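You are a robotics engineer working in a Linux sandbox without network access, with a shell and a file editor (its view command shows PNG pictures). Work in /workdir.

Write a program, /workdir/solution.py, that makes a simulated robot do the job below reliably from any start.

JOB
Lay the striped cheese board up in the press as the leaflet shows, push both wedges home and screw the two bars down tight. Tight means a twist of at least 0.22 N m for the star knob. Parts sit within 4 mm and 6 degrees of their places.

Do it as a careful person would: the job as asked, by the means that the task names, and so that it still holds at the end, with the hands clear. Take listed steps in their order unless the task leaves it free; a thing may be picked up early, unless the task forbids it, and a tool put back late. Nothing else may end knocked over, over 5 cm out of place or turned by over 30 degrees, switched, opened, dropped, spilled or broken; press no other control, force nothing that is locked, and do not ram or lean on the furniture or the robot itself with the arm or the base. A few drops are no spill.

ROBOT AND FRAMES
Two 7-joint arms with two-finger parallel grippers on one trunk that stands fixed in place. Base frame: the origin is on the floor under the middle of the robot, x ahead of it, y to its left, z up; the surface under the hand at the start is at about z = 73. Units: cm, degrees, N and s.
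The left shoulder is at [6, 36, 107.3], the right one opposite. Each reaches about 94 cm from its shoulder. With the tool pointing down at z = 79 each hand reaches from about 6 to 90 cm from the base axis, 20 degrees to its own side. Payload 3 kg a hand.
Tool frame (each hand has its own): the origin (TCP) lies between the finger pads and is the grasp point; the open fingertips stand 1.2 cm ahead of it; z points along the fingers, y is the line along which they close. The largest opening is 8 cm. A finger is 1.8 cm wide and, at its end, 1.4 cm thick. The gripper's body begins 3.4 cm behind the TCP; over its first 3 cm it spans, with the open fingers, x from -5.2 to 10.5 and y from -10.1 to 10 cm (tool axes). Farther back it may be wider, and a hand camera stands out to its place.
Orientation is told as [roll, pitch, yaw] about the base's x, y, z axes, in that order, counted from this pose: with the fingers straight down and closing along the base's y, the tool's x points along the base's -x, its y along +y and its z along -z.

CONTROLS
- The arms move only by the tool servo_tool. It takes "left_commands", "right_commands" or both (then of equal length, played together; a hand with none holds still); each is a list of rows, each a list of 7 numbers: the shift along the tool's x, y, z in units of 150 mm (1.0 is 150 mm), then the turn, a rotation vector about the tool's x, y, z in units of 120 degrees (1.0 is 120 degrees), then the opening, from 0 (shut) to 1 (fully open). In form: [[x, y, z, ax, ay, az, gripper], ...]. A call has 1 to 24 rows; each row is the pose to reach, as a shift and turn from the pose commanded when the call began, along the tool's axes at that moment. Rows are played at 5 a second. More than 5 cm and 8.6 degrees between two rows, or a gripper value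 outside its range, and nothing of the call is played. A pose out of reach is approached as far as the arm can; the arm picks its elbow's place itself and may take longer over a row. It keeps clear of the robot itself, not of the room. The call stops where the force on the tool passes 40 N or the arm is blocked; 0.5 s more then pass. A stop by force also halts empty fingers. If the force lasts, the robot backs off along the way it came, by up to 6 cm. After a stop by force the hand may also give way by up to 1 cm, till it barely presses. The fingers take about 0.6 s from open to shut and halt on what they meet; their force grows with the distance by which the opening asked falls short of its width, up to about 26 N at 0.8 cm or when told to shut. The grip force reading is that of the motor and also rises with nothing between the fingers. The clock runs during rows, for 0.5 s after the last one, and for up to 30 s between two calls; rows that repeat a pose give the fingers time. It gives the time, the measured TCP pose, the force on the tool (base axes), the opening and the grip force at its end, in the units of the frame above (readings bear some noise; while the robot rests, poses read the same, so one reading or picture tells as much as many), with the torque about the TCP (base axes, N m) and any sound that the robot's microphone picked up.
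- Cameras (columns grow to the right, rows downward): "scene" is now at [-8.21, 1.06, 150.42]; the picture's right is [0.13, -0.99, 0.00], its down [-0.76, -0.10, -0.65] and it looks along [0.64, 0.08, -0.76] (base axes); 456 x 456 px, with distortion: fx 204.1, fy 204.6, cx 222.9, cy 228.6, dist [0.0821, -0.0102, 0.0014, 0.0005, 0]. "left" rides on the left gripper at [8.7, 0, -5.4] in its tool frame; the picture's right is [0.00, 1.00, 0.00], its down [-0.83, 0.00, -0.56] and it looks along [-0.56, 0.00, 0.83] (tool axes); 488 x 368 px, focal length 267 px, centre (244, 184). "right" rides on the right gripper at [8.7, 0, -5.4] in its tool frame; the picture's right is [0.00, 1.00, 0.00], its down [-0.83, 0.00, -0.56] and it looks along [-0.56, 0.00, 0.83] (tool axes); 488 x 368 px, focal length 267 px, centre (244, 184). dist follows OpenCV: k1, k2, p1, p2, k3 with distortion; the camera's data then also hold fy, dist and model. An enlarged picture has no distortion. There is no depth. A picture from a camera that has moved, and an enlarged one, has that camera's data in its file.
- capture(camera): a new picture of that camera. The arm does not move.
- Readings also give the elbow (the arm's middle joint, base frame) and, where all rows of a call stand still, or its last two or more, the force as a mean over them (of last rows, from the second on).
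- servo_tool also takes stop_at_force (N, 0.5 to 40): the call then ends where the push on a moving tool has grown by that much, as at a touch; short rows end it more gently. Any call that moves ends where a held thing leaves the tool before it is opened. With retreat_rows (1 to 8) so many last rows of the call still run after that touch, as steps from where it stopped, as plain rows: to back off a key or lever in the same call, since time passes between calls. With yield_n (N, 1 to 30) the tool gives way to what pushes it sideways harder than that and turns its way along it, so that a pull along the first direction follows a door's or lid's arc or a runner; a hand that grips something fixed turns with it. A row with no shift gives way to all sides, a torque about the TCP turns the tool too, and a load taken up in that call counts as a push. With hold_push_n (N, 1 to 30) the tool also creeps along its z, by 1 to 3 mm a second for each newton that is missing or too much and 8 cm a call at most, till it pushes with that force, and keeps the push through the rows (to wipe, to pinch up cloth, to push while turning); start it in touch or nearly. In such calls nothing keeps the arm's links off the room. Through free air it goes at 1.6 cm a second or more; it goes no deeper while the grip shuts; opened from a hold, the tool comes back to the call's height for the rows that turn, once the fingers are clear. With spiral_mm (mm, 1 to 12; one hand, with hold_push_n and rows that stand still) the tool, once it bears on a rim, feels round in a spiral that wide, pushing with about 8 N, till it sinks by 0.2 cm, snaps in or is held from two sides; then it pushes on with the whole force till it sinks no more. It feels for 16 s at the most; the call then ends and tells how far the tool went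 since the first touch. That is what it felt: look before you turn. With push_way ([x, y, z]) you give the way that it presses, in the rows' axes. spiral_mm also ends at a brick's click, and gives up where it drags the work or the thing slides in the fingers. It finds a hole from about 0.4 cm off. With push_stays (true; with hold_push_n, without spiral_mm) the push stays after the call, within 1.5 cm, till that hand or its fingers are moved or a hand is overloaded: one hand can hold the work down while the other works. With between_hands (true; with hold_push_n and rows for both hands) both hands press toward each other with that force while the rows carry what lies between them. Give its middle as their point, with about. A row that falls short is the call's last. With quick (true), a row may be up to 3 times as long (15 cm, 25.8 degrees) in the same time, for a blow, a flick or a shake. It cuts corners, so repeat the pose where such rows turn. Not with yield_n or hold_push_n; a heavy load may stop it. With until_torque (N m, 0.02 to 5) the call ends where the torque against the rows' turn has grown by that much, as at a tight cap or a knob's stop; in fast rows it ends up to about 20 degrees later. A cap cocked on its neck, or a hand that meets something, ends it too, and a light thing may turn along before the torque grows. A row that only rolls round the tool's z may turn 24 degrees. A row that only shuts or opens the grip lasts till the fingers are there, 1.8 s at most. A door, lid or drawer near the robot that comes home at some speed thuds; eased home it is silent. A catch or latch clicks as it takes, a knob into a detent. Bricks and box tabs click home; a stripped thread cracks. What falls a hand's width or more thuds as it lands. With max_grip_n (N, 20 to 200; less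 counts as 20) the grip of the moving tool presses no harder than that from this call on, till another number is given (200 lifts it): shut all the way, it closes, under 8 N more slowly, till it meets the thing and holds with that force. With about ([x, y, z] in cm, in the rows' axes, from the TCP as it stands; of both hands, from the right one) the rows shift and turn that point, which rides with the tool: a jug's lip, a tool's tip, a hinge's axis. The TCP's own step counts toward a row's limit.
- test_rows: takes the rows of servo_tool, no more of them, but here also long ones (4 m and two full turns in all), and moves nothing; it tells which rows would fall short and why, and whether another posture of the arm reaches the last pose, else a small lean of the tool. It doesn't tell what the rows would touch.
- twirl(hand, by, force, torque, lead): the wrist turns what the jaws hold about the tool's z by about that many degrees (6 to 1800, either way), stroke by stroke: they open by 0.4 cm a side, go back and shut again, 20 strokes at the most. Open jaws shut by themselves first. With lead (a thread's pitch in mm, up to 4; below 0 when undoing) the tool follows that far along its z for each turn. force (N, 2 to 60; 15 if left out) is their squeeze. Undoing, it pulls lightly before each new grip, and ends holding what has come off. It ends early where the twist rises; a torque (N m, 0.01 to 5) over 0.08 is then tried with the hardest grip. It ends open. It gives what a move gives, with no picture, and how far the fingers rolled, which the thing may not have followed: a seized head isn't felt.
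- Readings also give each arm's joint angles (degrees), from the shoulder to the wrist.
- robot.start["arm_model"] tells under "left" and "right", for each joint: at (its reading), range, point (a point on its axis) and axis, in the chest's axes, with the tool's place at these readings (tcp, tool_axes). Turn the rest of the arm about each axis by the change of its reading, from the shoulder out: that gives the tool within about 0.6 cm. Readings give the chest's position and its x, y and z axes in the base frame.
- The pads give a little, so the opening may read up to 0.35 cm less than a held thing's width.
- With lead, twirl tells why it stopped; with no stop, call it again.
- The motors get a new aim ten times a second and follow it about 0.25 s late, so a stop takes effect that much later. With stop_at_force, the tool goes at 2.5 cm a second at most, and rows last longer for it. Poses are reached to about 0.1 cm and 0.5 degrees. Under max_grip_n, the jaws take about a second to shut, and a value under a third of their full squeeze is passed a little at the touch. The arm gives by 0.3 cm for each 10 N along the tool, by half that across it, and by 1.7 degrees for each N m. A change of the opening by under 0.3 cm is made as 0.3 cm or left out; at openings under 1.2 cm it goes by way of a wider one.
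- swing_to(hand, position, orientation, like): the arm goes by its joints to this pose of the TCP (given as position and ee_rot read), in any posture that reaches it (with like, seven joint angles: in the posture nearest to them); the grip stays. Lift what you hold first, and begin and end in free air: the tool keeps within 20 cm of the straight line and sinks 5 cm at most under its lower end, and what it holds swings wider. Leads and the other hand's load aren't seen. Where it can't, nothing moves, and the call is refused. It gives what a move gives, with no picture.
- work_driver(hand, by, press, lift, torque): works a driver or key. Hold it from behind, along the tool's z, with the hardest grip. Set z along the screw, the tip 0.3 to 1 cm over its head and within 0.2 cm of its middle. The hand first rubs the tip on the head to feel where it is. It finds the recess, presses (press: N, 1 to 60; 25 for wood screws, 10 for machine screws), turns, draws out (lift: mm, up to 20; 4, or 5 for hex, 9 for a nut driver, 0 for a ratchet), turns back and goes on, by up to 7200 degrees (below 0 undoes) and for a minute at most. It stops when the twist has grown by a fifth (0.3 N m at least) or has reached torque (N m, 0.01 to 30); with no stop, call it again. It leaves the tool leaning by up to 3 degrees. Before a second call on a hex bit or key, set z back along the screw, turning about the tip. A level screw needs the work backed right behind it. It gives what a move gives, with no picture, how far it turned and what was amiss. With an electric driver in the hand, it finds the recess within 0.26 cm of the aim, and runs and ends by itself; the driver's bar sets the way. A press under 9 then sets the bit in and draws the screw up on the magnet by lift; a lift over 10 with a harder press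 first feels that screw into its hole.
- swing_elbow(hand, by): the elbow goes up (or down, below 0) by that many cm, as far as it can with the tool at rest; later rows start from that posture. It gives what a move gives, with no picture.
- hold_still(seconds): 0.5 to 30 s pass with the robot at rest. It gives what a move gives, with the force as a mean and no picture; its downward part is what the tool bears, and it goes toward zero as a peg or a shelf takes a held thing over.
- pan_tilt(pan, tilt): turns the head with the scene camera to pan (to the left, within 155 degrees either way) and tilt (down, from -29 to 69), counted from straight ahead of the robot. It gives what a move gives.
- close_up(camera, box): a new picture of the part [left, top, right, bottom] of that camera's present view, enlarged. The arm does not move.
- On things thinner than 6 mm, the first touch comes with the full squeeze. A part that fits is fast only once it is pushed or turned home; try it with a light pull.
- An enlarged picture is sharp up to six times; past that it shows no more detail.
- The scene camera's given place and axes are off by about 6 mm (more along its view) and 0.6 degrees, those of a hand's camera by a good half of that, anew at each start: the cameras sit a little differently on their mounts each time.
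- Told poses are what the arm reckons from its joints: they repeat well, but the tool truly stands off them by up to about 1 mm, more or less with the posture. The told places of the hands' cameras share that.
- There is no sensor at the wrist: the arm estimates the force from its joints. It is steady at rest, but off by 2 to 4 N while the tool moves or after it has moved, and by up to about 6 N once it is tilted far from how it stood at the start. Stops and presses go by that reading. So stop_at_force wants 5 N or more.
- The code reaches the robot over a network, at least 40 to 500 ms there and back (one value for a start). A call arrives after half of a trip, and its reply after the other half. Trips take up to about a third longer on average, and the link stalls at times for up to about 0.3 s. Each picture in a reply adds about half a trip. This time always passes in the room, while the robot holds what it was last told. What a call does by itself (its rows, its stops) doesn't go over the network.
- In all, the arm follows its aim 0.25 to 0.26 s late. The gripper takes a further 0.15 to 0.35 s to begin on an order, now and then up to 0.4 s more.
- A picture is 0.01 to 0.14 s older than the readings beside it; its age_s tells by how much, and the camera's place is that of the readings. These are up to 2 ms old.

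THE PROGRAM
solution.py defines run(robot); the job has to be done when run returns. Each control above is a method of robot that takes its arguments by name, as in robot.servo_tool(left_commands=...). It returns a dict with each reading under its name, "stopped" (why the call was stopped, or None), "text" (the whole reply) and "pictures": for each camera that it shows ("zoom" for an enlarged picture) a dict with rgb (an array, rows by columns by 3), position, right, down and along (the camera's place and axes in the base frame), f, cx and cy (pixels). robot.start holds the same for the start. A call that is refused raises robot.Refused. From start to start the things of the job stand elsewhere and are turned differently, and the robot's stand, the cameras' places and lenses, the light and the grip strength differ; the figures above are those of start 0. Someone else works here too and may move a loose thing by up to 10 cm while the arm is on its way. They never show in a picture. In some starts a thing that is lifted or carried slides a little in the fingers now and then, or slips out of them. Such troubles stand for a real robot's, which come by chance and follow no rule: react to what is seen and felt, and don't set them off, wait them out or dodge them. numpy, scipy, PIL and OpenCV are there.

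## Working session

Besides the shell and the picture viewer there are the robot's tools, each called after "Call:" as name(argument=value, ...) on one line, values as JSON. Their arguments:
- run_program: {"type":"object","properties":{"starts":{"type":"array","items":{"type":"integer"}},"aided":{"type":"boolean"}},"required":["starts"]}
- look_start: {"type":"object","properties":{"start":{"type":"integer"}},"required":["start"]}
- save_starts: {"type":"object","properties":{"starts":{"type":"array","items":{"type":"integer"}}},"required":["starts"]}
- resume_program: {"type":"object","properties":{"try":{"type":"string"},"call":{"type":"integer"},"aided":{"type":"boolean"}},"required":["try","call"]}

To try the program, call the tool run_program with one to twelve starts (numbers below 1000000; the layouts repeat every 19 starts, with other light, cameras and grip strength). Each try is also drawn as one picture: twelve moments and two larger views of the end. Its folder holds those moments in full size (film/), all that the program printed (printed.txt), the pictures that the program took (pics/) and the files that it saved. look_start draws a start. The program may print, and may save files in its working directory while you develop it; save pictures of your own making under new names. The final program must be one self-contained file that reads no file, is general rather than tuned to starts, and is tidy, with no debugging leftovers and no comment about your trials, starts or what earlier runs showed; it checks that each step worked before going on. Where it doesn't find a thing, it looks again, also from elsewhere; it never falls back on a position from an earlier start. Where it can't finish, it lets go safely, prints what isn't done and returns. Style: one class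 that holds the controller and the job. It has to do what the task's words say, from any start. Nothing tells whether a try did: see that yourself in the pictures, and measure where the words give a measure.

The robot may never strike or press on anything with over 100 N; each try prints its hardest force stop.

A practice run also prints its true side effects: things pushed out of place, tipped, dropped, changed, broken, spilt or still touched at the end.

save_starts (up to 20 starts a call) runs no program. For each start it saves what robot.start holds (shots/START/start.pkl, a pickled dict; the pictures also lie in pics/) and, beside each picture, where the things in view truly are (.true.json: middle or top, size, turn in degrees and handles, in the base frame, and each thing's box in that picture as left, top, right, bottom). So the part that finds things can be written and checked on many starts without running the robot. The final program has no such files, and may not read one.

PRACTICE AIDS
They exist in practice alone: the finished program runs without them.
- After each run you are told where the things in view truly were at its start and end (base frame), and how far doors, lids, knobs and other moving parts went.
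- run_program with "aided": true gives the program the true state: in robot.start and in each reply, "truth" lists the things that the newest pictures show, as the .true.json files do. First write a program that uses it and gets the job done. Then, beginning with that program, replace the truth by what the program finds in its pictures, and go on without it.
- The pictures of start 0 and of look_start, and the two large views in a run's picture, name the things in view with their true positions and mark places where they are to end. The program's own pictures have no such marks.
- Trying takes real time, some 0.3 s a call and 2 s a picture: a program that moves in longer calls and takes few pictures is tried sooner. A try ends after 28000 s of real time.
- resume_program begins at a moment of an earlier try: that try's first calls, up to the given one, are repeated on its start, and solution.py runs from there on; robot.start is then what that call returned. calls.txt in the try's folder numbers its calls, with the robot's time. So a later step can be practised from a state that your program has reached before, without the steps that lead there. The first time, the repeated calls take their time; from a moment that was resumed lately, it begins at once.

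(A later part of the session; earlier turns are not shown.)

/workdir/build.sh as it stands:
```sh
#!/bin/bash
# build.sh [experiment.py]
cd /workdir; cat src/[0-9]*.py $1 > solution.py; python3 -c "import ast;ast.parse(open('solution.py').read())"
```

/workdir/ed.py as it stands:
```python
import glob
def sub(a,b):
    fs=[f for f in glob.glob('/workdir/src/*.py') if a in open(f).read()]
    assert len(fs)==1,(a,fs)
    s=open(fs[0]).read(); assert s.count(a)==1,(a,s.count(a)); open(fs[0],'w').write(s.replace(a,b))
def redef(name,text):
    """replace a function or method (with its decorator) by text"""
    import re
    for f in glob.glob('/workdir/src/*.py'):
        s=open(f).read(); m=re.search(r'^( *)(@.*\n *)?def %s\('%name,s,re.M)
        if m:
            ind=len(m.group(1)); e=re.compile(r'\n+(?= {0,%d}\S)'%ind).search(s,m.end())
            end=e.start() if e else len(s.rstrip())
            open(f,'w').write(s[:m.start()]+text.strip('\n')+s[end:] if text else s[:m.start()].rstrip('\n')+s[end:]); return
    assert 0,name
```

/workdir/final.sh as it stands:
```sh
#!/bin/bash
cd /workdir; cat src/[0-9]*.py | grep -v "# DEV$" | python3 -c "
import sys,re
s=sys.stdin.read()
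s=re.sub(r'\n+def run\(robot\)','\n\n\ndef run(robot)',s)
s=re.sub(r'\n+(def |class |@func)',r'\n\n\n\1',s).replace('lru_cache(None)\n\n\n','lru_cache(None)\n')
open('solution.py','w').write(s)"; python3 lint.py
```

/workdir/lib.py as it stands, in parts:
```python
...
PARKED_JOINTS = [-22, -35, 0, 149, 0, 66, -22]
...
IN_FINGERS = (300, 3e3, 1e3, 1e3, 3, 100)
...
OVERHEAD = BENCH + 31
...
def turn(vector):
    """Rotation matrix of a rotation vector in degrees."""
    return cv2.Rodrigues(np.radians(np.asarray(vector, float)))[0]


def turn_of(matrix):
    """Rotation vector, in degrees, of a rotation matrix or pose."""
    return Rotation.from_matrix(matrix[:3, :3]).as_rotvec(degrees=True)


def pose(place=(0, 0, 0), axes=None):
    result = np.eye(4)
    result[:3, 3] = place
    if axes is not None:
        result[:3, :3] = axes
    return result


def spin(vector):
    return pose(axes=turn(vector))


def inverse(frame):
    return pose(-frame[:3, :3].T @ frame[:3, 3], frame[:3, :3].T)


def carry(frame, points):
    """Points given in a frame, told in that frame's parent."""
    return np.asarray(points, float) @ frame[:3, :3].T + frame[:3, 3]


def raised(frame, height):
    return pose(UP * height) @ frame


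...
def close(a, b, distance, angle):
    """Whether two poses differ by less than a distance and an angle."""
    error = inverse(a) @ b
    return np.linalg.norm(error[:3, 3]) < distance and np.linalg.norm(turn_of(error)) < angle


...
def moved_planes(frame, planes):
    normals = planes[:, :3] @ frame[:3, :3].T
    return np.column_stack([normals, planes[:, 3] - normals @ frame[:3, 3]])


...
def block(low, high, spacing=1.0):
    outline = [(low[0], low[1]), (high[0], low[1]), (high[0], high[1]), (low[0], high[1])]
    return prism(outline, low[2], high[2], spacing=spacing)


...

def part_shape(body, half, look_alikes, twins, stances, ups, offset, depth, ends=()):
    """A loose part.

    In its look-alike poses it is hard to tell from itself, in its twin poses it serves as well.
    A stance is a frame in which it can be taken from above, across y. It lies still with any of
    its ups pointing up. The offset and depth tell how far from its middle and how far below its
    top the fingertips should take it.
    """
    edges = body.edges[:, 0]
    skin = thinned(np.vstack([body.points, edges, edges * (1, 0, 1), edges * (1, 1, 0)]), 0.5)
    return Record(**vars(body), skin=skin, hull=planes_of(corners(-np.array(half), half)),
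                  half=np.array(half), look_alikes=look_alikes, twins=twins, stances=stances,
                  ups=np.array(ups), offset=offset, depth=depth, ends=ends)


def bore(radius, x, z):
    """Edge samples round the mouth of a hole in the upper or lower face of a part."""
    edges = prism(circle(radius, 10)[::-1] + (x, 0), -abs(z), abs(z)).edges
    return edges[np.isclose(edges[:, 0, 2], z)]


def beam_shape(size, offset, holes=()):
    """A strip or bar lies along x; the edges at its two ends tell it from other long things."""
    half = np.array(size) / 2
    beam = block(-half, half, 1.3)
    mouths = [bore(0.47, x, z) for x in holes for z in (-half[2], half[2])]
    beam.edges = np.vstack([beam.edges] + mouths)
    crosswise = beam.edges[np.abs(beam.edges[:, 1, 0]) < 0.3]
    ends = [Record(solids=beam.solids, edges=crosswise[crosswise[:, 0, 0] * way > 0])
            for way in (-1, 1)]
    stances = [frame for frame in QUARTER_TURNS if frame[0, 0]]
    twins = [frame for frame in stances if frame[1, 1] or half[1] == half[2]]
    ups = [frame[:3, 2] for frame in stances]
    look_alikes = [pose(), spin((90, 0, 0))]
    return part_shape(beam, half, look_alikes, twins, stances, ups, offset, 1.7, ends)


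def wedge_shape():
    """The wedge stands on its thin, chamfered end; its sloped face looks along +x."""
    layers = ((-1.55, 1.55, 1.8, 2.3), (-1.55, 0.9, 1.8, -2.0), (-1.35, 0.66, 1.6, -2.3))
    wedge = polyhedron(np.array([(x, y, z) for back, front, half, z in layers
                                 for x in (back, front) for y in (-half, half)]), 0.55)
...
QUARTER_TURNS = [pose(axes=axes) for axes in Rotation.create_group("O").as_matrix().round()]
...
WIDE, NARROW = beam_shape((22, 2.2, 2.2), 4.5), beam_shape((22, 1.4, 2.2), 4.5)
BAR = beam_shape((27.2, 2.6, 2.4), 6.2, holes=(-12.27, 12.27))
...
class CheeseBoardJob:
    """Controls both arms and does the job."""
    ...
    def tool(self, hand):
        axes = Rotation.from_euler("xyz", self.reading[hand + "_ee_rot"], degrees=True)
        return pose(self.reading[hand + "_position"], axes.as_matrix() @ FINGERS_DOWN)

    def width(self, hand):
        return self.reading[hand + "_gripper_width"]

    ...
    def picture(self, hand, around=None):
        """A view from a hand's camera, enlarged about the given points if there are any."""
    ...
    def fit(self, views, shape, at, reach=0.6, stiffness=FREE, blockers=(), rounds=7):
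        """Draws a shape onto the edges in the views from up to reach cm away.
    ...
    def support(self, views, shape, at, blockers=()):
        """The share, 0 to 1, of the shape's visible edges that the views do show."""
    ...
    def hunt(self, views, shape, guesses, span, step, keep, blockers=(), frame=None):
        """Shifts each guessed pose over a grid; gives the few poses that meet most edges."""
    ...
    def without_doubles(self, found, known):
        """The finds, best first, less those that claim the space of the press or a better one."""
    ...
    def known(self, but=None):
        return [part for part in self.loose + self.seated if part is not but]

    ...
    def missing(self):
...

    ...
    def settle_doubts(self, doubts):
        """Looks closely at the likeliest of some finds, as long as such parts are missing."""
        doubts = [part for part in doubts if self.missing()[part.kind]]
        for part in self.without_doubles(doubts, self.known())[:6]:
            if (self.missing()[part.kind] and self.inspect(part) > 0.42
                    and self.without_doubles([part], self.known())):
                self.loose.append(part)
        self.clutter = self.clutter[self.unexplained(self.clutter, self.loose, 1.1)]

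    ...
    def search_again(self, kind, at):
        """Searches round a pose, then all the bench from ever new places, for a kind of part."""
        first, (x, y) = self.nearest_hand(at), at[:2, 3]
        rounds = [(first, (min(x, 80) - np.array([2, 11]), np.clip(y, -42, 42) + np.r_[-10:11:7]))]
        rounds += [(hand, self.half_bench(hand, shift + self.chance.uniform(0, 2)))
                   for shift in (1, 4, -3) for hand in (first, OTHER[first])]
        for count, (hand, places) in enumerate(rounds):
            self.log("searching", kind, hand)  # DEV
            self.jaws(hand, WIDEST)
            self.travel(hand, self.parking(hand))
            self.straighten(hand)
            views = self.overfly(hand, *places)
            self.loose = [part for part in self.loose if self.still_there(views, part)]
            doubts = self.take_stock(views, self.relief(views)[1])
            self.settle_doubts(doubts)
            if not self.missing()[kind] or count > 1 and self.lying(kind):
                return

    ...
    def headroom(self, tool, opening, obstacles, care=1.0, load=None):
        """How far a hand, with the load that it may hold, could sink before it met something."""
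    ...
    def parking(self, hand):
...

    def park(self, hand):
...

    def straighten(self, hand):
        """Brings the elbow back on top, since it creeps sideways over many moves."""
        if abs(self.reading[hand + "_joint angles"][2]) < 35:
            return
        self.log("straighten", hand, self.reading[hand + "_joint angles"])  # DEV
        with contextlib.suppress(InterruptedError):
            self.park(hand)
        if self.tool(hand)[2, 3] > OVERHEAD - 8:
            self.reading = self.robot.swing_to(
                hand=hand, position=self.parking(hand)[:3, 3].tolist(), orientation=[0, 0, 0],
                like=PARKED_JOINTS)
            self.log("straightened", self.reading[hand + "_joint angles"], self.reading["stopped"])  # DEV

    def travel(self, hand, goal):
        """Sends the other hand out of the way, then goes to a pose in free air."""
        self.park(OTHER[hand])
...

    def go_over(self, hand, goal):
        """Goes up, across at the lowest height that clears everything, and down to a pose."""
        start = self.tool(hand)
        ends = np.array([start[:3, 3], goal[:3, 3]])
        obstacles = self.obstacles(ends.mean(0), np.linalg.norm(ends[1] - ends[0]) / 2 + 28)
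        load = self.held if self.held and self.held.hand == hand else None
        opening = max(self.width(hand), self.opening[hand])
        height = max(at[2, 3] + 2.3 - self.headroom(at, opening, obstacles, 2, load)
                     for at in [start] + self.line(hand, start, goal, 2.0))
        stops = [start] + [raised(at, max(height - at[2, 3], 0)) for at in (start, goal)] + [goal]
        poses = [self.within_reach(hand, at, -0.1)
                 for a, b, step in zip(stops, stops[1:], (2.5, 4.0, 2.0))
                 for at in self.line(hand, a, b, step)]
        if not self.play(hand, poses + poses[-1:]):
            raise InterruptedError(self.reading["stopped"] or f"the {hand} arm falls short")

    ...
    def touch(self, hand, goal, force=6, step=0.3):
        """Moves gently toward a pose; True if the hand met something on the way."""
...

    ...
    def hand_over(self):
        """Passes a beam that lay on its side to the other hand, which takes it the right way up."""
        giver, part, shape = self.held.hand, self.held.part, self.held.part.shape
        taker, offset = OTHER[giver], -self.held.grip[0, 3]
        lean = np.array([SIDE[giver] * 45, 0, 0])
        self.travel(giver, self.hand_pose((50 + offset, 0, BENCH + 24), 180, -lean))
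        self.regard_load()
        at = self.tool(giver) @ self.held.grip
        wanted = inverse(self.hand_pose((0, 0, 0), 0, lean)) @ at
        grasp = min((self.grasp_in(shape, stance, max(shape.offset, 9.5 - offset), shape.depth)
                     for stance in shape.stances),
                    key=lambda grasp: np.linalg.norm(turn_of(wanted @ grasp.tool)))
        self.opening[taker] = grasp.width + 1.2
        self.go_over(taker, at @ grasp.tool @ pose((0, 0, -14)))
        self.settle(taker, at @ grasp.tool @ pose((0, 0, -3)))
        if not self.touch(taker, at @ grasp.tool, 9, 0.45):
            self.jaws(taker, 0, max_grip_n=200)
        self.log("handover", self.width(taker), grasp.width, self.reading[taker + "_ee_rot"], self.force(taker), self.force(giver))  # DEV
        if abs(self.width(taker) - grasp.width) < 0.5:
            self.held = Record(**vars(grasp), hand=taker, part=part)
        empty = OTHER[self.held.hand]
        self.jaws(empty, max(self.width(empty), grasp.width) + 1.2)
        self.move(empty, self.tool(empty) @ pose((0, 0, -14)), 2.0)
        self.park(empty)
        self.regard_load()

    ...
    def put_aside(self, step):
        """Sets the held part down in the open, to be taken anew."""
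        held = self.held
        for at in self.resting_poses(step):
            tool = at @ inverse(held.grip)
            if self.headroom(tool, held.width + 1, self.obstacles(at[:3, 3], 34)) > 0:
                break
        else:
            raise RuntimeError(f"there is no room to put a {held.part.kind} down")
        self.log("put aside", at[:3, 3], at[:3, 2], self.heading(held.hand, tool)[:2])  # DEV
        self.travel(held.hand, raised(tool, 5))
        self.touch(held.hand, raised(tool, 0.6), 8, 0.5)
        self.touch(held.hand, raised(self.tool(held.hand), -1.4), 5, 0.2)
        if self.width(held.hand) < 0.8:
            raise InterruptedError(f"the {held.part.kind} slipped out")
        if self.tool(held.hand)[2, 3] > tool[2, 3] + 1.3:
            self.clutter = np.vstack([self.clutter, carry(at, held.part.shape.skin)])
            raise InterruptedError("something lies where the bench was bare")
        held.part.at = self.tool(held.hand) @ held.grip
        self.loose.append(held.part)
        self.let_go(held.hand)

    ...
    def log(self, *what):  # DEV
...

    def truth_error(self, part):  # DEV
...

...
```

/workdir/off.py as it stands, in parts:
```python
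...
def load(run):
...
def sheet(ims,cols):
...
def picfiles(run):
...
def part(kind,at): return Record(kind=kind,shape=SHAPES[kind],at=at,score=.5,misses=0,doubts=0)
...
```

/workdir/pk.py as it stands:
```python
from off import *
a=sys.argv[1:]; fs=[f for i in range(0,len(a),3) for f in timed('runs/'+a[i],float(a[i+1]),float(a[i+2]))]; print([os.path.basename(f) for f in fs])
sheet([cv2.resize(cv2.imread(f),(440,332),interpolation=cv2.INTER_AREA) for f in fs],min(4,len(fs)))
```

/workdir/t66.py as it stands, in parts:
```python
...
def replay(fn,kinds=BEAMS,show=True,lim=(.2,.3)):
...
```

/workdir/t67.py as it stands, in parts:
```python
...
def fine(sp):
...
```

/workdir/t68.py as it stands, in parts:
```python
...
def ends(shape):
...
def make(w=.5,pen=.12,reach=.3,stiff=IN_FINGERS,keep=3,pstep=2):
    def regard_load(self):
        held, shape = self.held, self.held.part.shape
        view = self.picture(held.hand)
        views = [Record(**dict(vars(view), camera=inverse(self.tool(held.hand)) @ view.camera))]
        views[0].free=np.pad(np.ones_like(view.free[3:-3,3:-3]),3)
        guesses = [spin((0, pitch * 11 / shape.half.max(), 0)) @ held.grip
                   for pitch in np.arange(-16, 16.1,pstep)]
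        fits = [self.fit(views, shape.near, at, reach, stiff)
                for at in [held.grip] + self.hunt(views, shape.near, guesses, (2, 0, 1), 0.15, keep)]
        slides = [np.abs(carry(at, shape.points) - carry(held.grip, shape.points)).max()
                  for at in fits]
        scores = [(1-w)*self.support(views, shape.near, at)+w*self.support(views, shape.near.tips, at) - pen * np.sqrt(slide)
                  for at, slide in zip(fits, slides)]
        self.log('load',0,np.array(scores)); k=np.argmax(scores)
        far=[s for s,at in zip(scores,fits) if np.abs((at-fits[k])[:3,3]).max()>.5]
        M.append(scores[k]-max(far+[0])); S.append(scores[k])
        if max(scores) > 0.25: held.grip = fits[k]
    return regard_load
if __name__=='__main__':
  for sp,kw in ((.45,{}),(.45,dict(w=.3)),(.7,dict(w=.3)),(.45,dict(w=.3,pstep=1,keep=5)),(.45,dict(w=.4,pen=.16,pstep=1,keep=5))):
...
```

View /workdir/m.png

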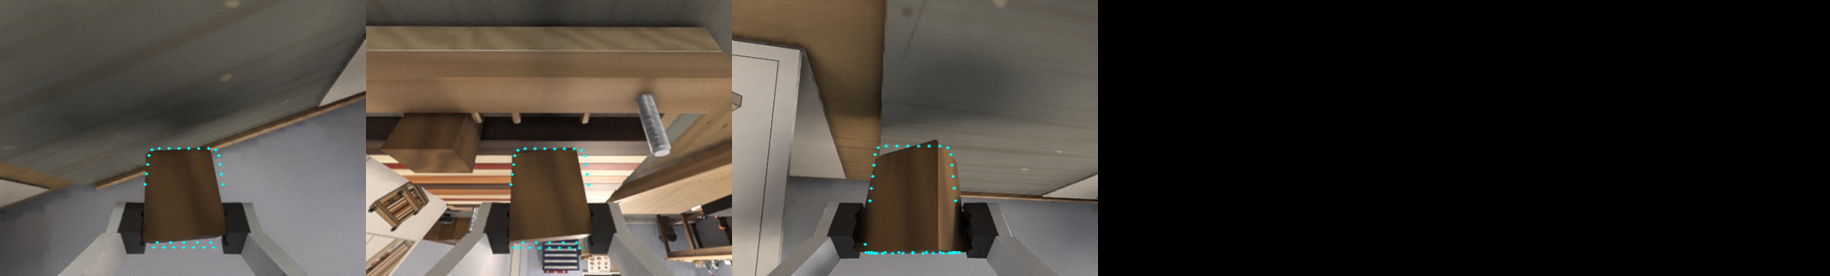

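```bash
cd /workdir && cat > t69.py <<'E'
from t68 import *
import t68
t68.M=[];t68.S=[]
def placed(shape,at):
    e=shape.edges@at[:3,:3].T; e[:,0]+=at[:3,3]
    return Record(edges=e,solids=[moved_planes(at,p) for p in shape.solids])
def make2(w=.35,pen=.14,reach=.3,stiff=IN_FINGERS,keep=5,pstep=1,o=(0,0,0),step=.15):
    def regard_load(self):
        held, shape = self.held, self.held.part.shape
        view = self.picture(held.hand)
        views = [Record(**dict(vars(view), camera=inverse(self.tool(held.hand)) @ view.camera))]
        views[0].free=np.pad(np.ones_like(view.free[3:-3,3:-3]),3)
        near,tips=placed(shape.near,held.grip),placed(shape.near.tips,held.grip)
        guesses = [spin((0, pitch * 11 / shape.half.max(), 0)) for pitch in np.arange(-16, 16.1,pstep)]
        fits = [self.fit(views, near, at, reach, stiff)
                for at in [pose()] + self.hunt(views, near, guesses, (2, 0, 1), step, keep)]
        P=carry(held.grip, shape.points)
        slides = [np.abs(carry(at, P) - P).max() for at in fits]
        scores = [(1-w)*self.support(views, near, at)+w*self.support(views, tips, at) - pen * np.sqrt(slide)
                  for at, slide in zip(fits, slides)]
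        self.log('load',0,np.array(scores)); k=np.argmax(scores)
        if max(scores) > 0.25: held.grip = fits[k]@held.grip
    return regard_load
fine(.45); [ends(s) for s in (WIDE,NARROW,BAR)]
base=make(w=.3,pstep=1,keep=5); T=[]
def rec(j): base(j); T.append((j.picture(0),j.held.grip,j.held.part,j.held.hand))
replay(rec,show=False)
def stress(name,fn):
    r=np.random.default_rng(1); out=[]; t=time.time()
    for amp in (0,1):
        bad=gross=0
        for v,g,p,h in T:
            d=pose(r.uniform(-1,1,3)*(.8,0,.5)*amp,turn((0,r.uniform(-7,7)*amp,0))); j.held=Record(grip=d@g,hand=h,part=p); v.grain=None; j.picture=lambda h:v; fn(j)
            e=np.abs((j.held.grip-g)[:3,3]); bad+=e[0]>.15 or e[2]>.3; gross+=e.max()>.8
        out.append((int(bad),int(gross)))
    print(name,out,'%.0f s'%(time.time()-t),flush=True)
if __name__=='__main__':
    stress('old',CheeseBoardJob.regard_load); stress('base',base)
    for kw in ({},dict(pstep=2,keep=3),dict(pen=.1),dict(w=0,pen=.1)):
        stress(kw,make2(**kw)); replay(make2(**kw),show=False,lim=(.25,.3))
E
python3 t69.py
```

```text
n 333 bad 2 mean [-0.    0.01  0.02] sd [0.1  0.05 0.09] max [0.22 0.17 0.29] jumps>1.2: 0 sd 0.10
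old [(5, 2), (88, 15)] 21 s
base [(0, 0), (27, 2)] 43 s
{} [(0, 0), (42, 4)] 46 s
n 333 bad 1 mean [-0.    0.01  0.01] sd [0.1  0.05 0.09] max [0.21 0.17 0.3 ] jumps>1.2: 1 sd 0.12
{'pstep': 2, 'keep': 3} [(0, 0), (41, 6)] 29 s
n 333 bad 1 mean [-0.    0.01  0.02] sd [0.1  0.05 0.09] max [0.21 0.17 0.3 ] jumps>1.2: 2 sd 0.14
{'pen': 0.1} [(0, 0), (35, 2)] 41 s
n 333 bad 0 mean [-0.    0.01  0.01] sd [0.1  0.05 0.09] max [0.24 0.17 0.24] jumps>1.2: 4 sd 0.13
{'w': 0, 'pen': 0.1} [(1, 0), (35, 2)] 41 s
n 333 bad 1 mean [-0.    0.01  0.01] sd [0.1  0.05 0.09] max [0.21 0.17 0.3 ] jumps>1.2: 0 sd 0.12
```

```bash
cd /workdir && cat > p.py <<'E'
from ed import *
sub('''def part_shape(body, half, look_alikes, twins, stances, ups, offset, depth, ends=()):
''','''def part_shape(body, half, look_alikes, twins, stances, ups, offset, depth):
''')
sub('''                  ups=np.array(ups), offset=offset, depth=depth, ends=ends)
''','''                  ups=np.array(ups), offset=offset, depth=depth, ends=(), fine=body, tips=body)
''')
redef('beam_shape','''
def beam_shape(size, offset, holes=()):
    """A strip or bar lies along x; the edges at its two ends tell it from other long things.

    In the fingers only a short piece of it is in view, so its edges also come finely sampled.
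    """
    half = np.array(size) / 2
    beam, fine = block(-half, half, 1.3), block(-half, half, 0.45)
    mouths = [bore(0.47, x, z) for x in holes for z in (-half[2], half[2])]
    beam.edges, fine.edges = (np.vstack([body.edges] + mouths) for body in (beam, fine))
    crosswise = beam.edges[np.abs(beam.edges[:, 1, 0]) < 0.3]
    stances = [frame for frame in QUARTER_TURNS if frame[0, 0]]
    twins = [frame for frame in stances if frame[1, 1] or half[1] == half[2]]
    ups = [frame[:3, 2] for frame in stances]
    shape = part_shape(beam, half, [pose(), spin((90, 0, 0))], twins, stances, ups, offset, 1.7)
    shape.ends = [Record(solids=beam.solids, edges=crosswise[crosswise[:, 0, 0] * way > 0])
                  for way in (-1, 1)]
    shape.fine, shape.tips = fine, Record(solids=beam.solids, edges=crosswise)
    return shape
''')
redef('regard_load','''
    def regard_load(self):
        """Measures how the held part lies in the fingers now; gives the view that shows it."""
        def merit(at):
            slide = np.abs(carry(at, shape.points) - carry(held.grip, shape.points)).max()
            return (0.7 * self.support(views, shape.fine, at)
                    + 0.3 * self.support(views, shape.tips, at) - 0.12 * np.sqrt(slide))

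        held, shape = self.held, self.held.part.shape
        view = self.picture(held.hand)
        if self.width(held.hand) < 0.8:
            raise InterruptedError(f"the {held.part.kind} slipped out")
        views = [Record(**dict(vars(view), camera=inverse(self.tool(held.hand)) @ view.camera))]
        if shape.ends:
            views[0].free = np.pad(np.ones_like(view.free[3:-3, 3:-3]), 3)
        pitches = np.arange(-16, 17) if shape.ends else 0.8 * np.arange(-8, 9)
        guesses = [spin((0, pitch * 11 / shape.half.max(), 0)) @ held.grip for pitch in pitches]
        guesses = [held.grip] + self.hunt(views, shape.fine, guesses, (2, 0, 1), 0.15, 5)
        best = max((self.fit(views, shape.fine, at, 0.3, IN_FINGERS) for at in guesses), key=merit)
        best = max(best, self.fit(views, shape.fine, best, 0.5, IN_FINGERS), key=merit)
        self.log("load", self.width(held.hand), np.array([merit(best)]), (best - held.grip)[:3, 3], turn_of(best @ inverse(held.grip)), self.truth_error(Record(kind=held.part.kind, at=self.tool(held.hand) @ best)))  # DEV
        if merit(best) > 0.33:
            held.grip = best
        return view
''')
E
python3 p.py; cat > t70.py <<'E'
from t69 import *
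stress('new',CheeseBoardJob.regard_load); replay(CheeseBoardJob.regard_load,lim=(.25,.3)); replay(CheeseBoardJob.regard_load,('wedge','knob'),lim=(.25,.25))
E
python3 t70.py
```

```text
n 333 bad 2 mean [-0.    0.01  0.02] sd [0.1  0.05 0.09] max [0.22 0.17 0.29] jumps>1.2: 0 sd 0.10
new [(0, 0), (25, 2)] 42 s
n 333 bad 0 mean [-0.    0.01  0.02] sd [0.1  0.05 0.09] max [0.22 0.17 0.28] jumps>1.2: 1 sd 0.11
0 start31 885 wedge - [ 0.41  0.14 -0.71] dp 0.0 tilt 11 [0.31]
1 start31 892 wedge - [ 0.45  0.07 -0.65] dp -0.3 tilt 5 [0.49]
2 start38 1558 knob - [-0.5  -0.02  0.06] dp -23.2 tilt 0 [0.34]
3 start53 934 wedge - [ 0.03 -0.05 -0.26] dp 0.1 tilt 3 [0.7]
4 start53 989 wedge - [-0.63  0.    0.13] dp 1.1 tilt 0 [0.55]
n 62 bad 5 mean [-0.02 -0.   -0.09] sd [0.15 0.05 0.14] max [0.63 0.17 0.71] jumps>1.2: 0 sd 0.17
```

```bash
cd /workdir && cat > p.py <<'E'
from ed import *
sub('''        pitches = np.arange(-16, 17) if shape.ends else 0.8 * np.arange(-8, 9)
''','''        pitches, keep = (np.arange(-16, 17), 5) if shape.ends else (0.8 * np.arange(-8, 9), 3)
''')
sub('''guesses, (2, 0, 1), 0.15, 5)''','''guesses, (2, 0, 1), 0.15, keep)''')
sub('''        best = max(best, self.fit(views, shape.fine, best, 0.5, IN_FINGERS), key=merit)
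''','')
sub('''        self.travel(held.hand, raised(tool, 5))
        self.touch(held.hand, raised(tool, 0.6), 8, 0.5)
''','''        self.travel(held.hand, raised(tool, 5))
        self.regard_load()
        if not close(at, tool @ held.grip, 0.6, 6):
            return
        self.touch(held.hand, raised(tool, 0.6), 8, 0.5)
''')
sub('''        else:
            raise RuntimeError(f"there is no room to put a {held.part.kind} down")
''','''        else:
            if not held.part.shape.ends:
                raise RuntimeError(f"there is no room to put a {held.part.kind} down")
            self.hand_over()
            return
''')
sub('''        """Passes a beam that lay on its side to the other hand, which takes it the right way up."""''',
'''        """Passes a beam to the other hand, which takes it by its other two faces."""''')
sub('''        height = max(at[2, 3] + 2.3 - self.headroom(at, opening, obstacles, 2, load)
''','''        spare = 4.5 if load and load.part.shape.ends else 2.3
        height = max(at[2, 3] + spare - self.headroom(at, opening, obstacles, 2, load)
''')
redef('straighten','''
    def straighten(self, hand):
        """Brings the elbow back on top, since it creeps sideways over many moves."""
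        if abs(self.reading[hand + "_joint angles"][2]) < 35:
            return
        self.log("straighten", hand, self.reading[hand + "_joint angles"])  # DEV
        with contextlib.suppress(InterruptedError):
            self.park(hand)
        if self.tool(hand)[2, 3] > OVERHEAD - 8:
            with contextlib.suppress(self.robot.Refused):
                self.reading = self.robot.swing_to(
                    hand=hand, position=self.parking(hand)[:3, 3].tolist(), orientation=[0, 0, 0],
                    like=PARKED_JOINTS)
            self.log("straightened", self.reading[hand + "_joint angles"], self.reading["stopped"])  # DEV
''')
E
python3 p.py; python3 t70.py; python3 pk.py 031_start107 170 216
```

```text
n 333 bad 2 mean [-0.    0.01  0.02] sd [0.1  0.05 0.09] max [0.22 0.17 0.29] jumps>1.2: 0 sd 0.10
new [(0, 0), (25, 2)] 40 s
n 333 bad 0 mean [-0.    0.01  0.02] sd [0.1  0.05 0.09] max [0.22 0.17 0.29] jumps>1.2: 1 sd 0.10
0 start31 885 wedge - [ 0.41  0.14 -0.71] dp 0.0 tilt 11 [0.31]
1 start31 892 wedge - [ 0.45  0.07 -0.65] dp -0.3 tilt 5 [0.49]
2 start53 989 wedge - [-0.63  0.    0.13] dp 1.1 tilt 0 [0.55]
n 62 bad 3 mean [-0.02 -0.   -0.08] sd [0.13 0.05 0.14] max [0.63 0.17 0.71] jumps>1.2: 1 sd 4.45
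['151_zoom.png', '153_zoom.png', '157_zoom.png', '159_zoom.png', '162_zoom.png', '165_zoom.png', '167_zoom.png', '169_zoom.png', '173_zoom.png', '175_zoom.png', '177_zoom.png', '179_zoom.png']
```

View /workdir/m.png

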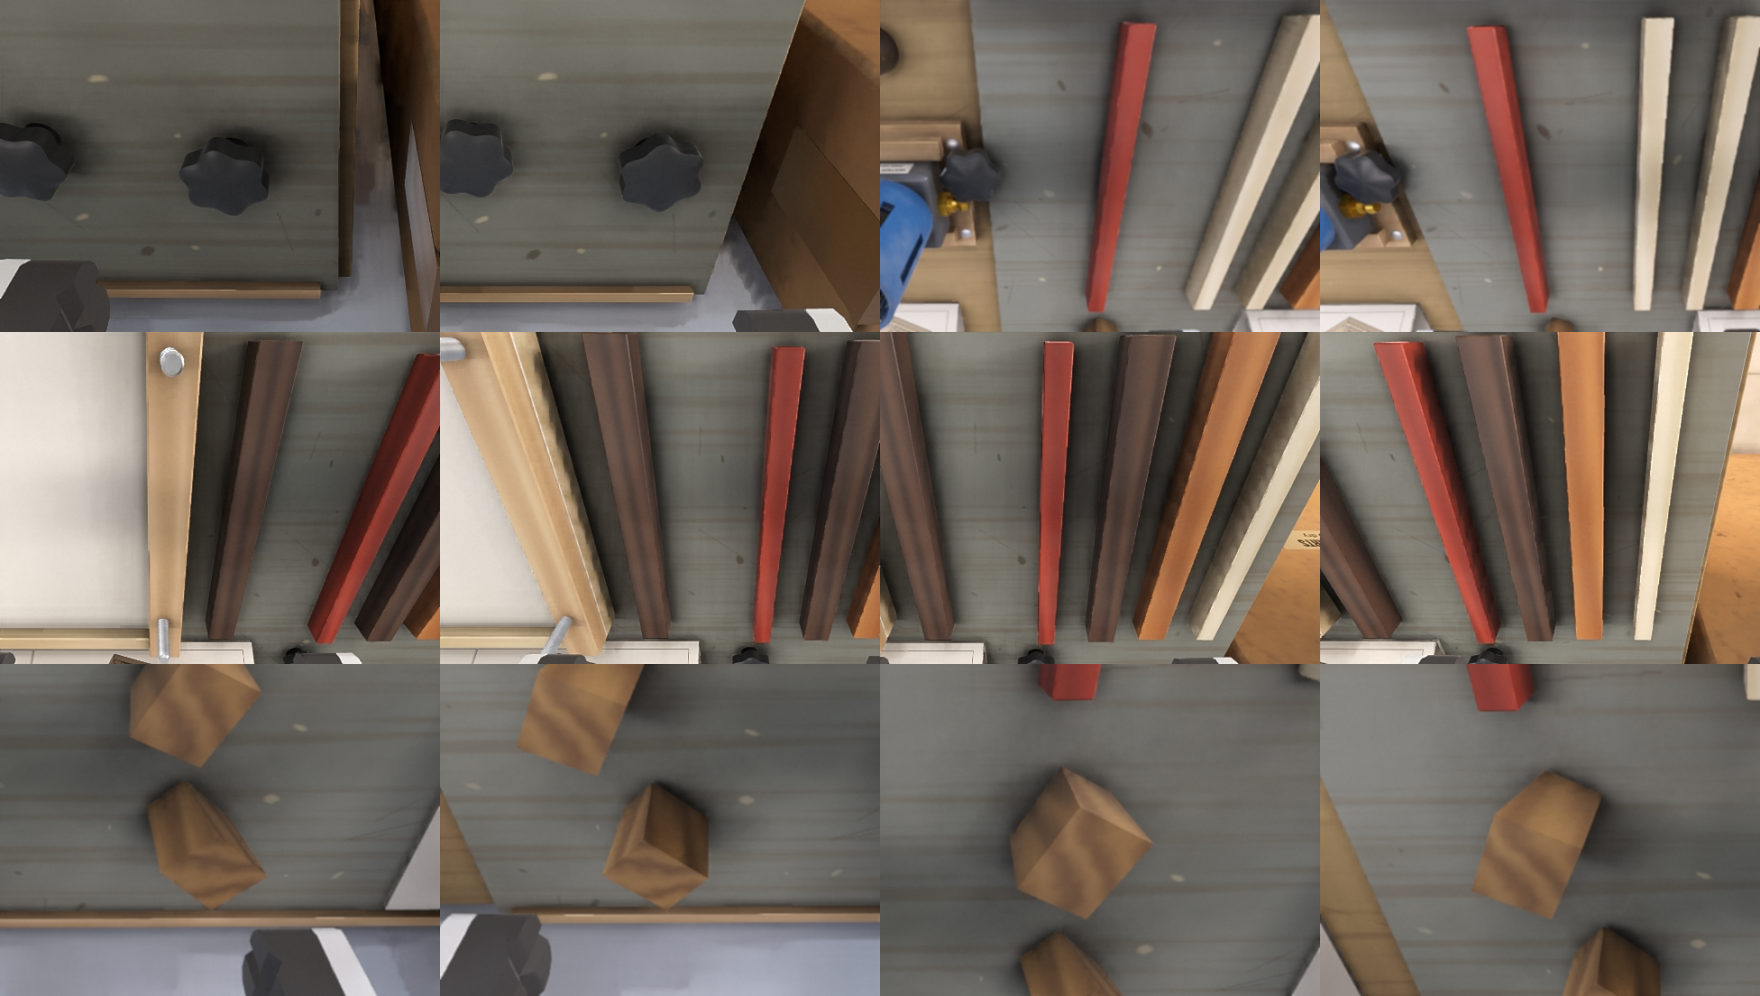

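```bash
cd /workdir && cat > p.py <<'E'
from ed import *
sub('''self.without_doubles(doubts, self.known())[:6]:''','''self.without_doubles(doubts, self.known())[:5 + sum(self.missing().values())]:''')
E
python3 p.py; cat > ends.py <<'E'
from off import *
ims=[]
for r in sys.argv[1:]:
    fs=[f for f in picfiles(r) if 'zoom' in f]; wide=[f for f in fs[-40:] if json.load(open(f[:-3]+'json'))['position'][0]<56 and json.load(open(f[:-3]+'json'))['f']/cv2.imread(f).shape[1]<.9]
    a=cv2.resize(cv2.imread(wide[-1])[::-1,::-1],(400,300),interpolation=cv2.INTER_AREA)
    b=cv2.imread(sorted(glob.glob(r+'/film/*'))[-1])[90:270,200:440]; b=cv2.resize(b,(400,300),interpolation=cv2.INTER_CUBIC)
    cv2.putText(b,r[9:],(5,20),0,.6,(0,0,255),2); ims+=[b,a]
sheet(ims,4)
E
python3 ends.py runs/031_start{95,97,99,100,102,108,111}
```

```text
(no output)
```

View /workdir/m.png

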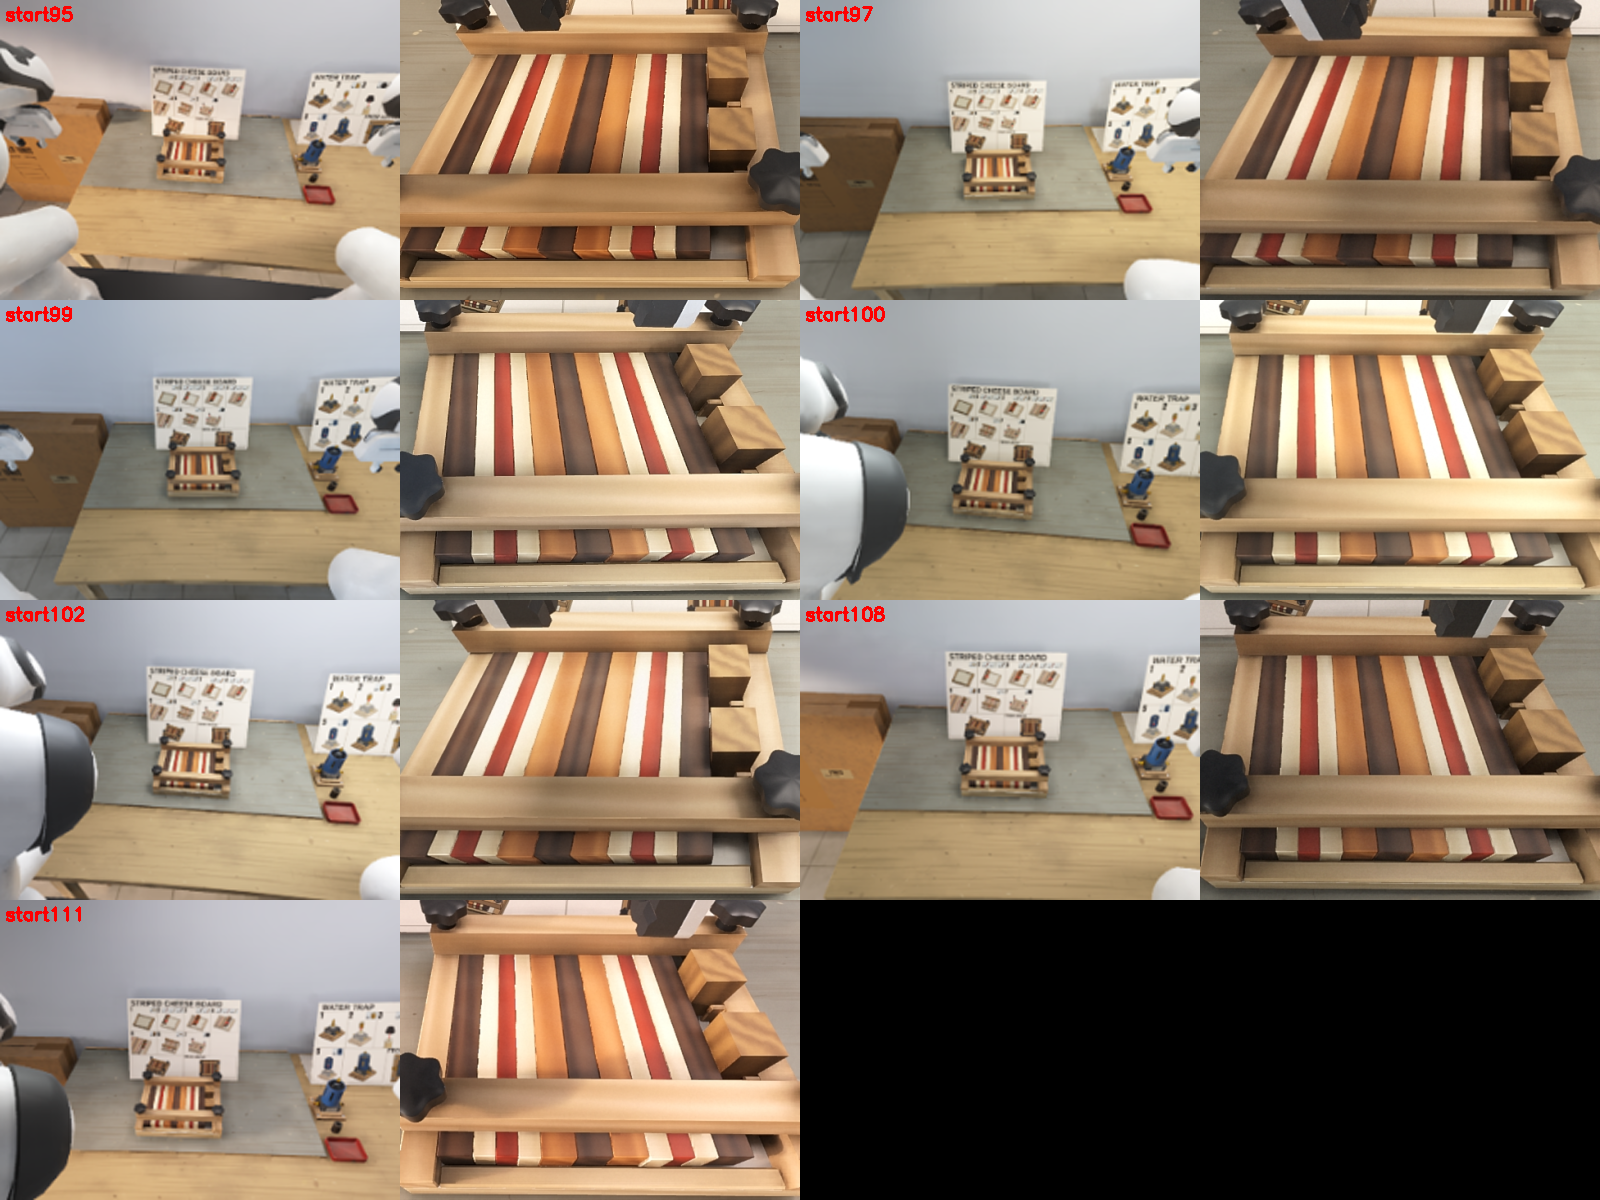

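```bash
cd /workdir; cat x.py; ./final.sh; ./build.sh x.py
```

```text
TIME_CAP=3800
ARGS 1985 patience
ARGS 2072 patience
ARGS 2096 patience
unused ['__init__']
long []
```

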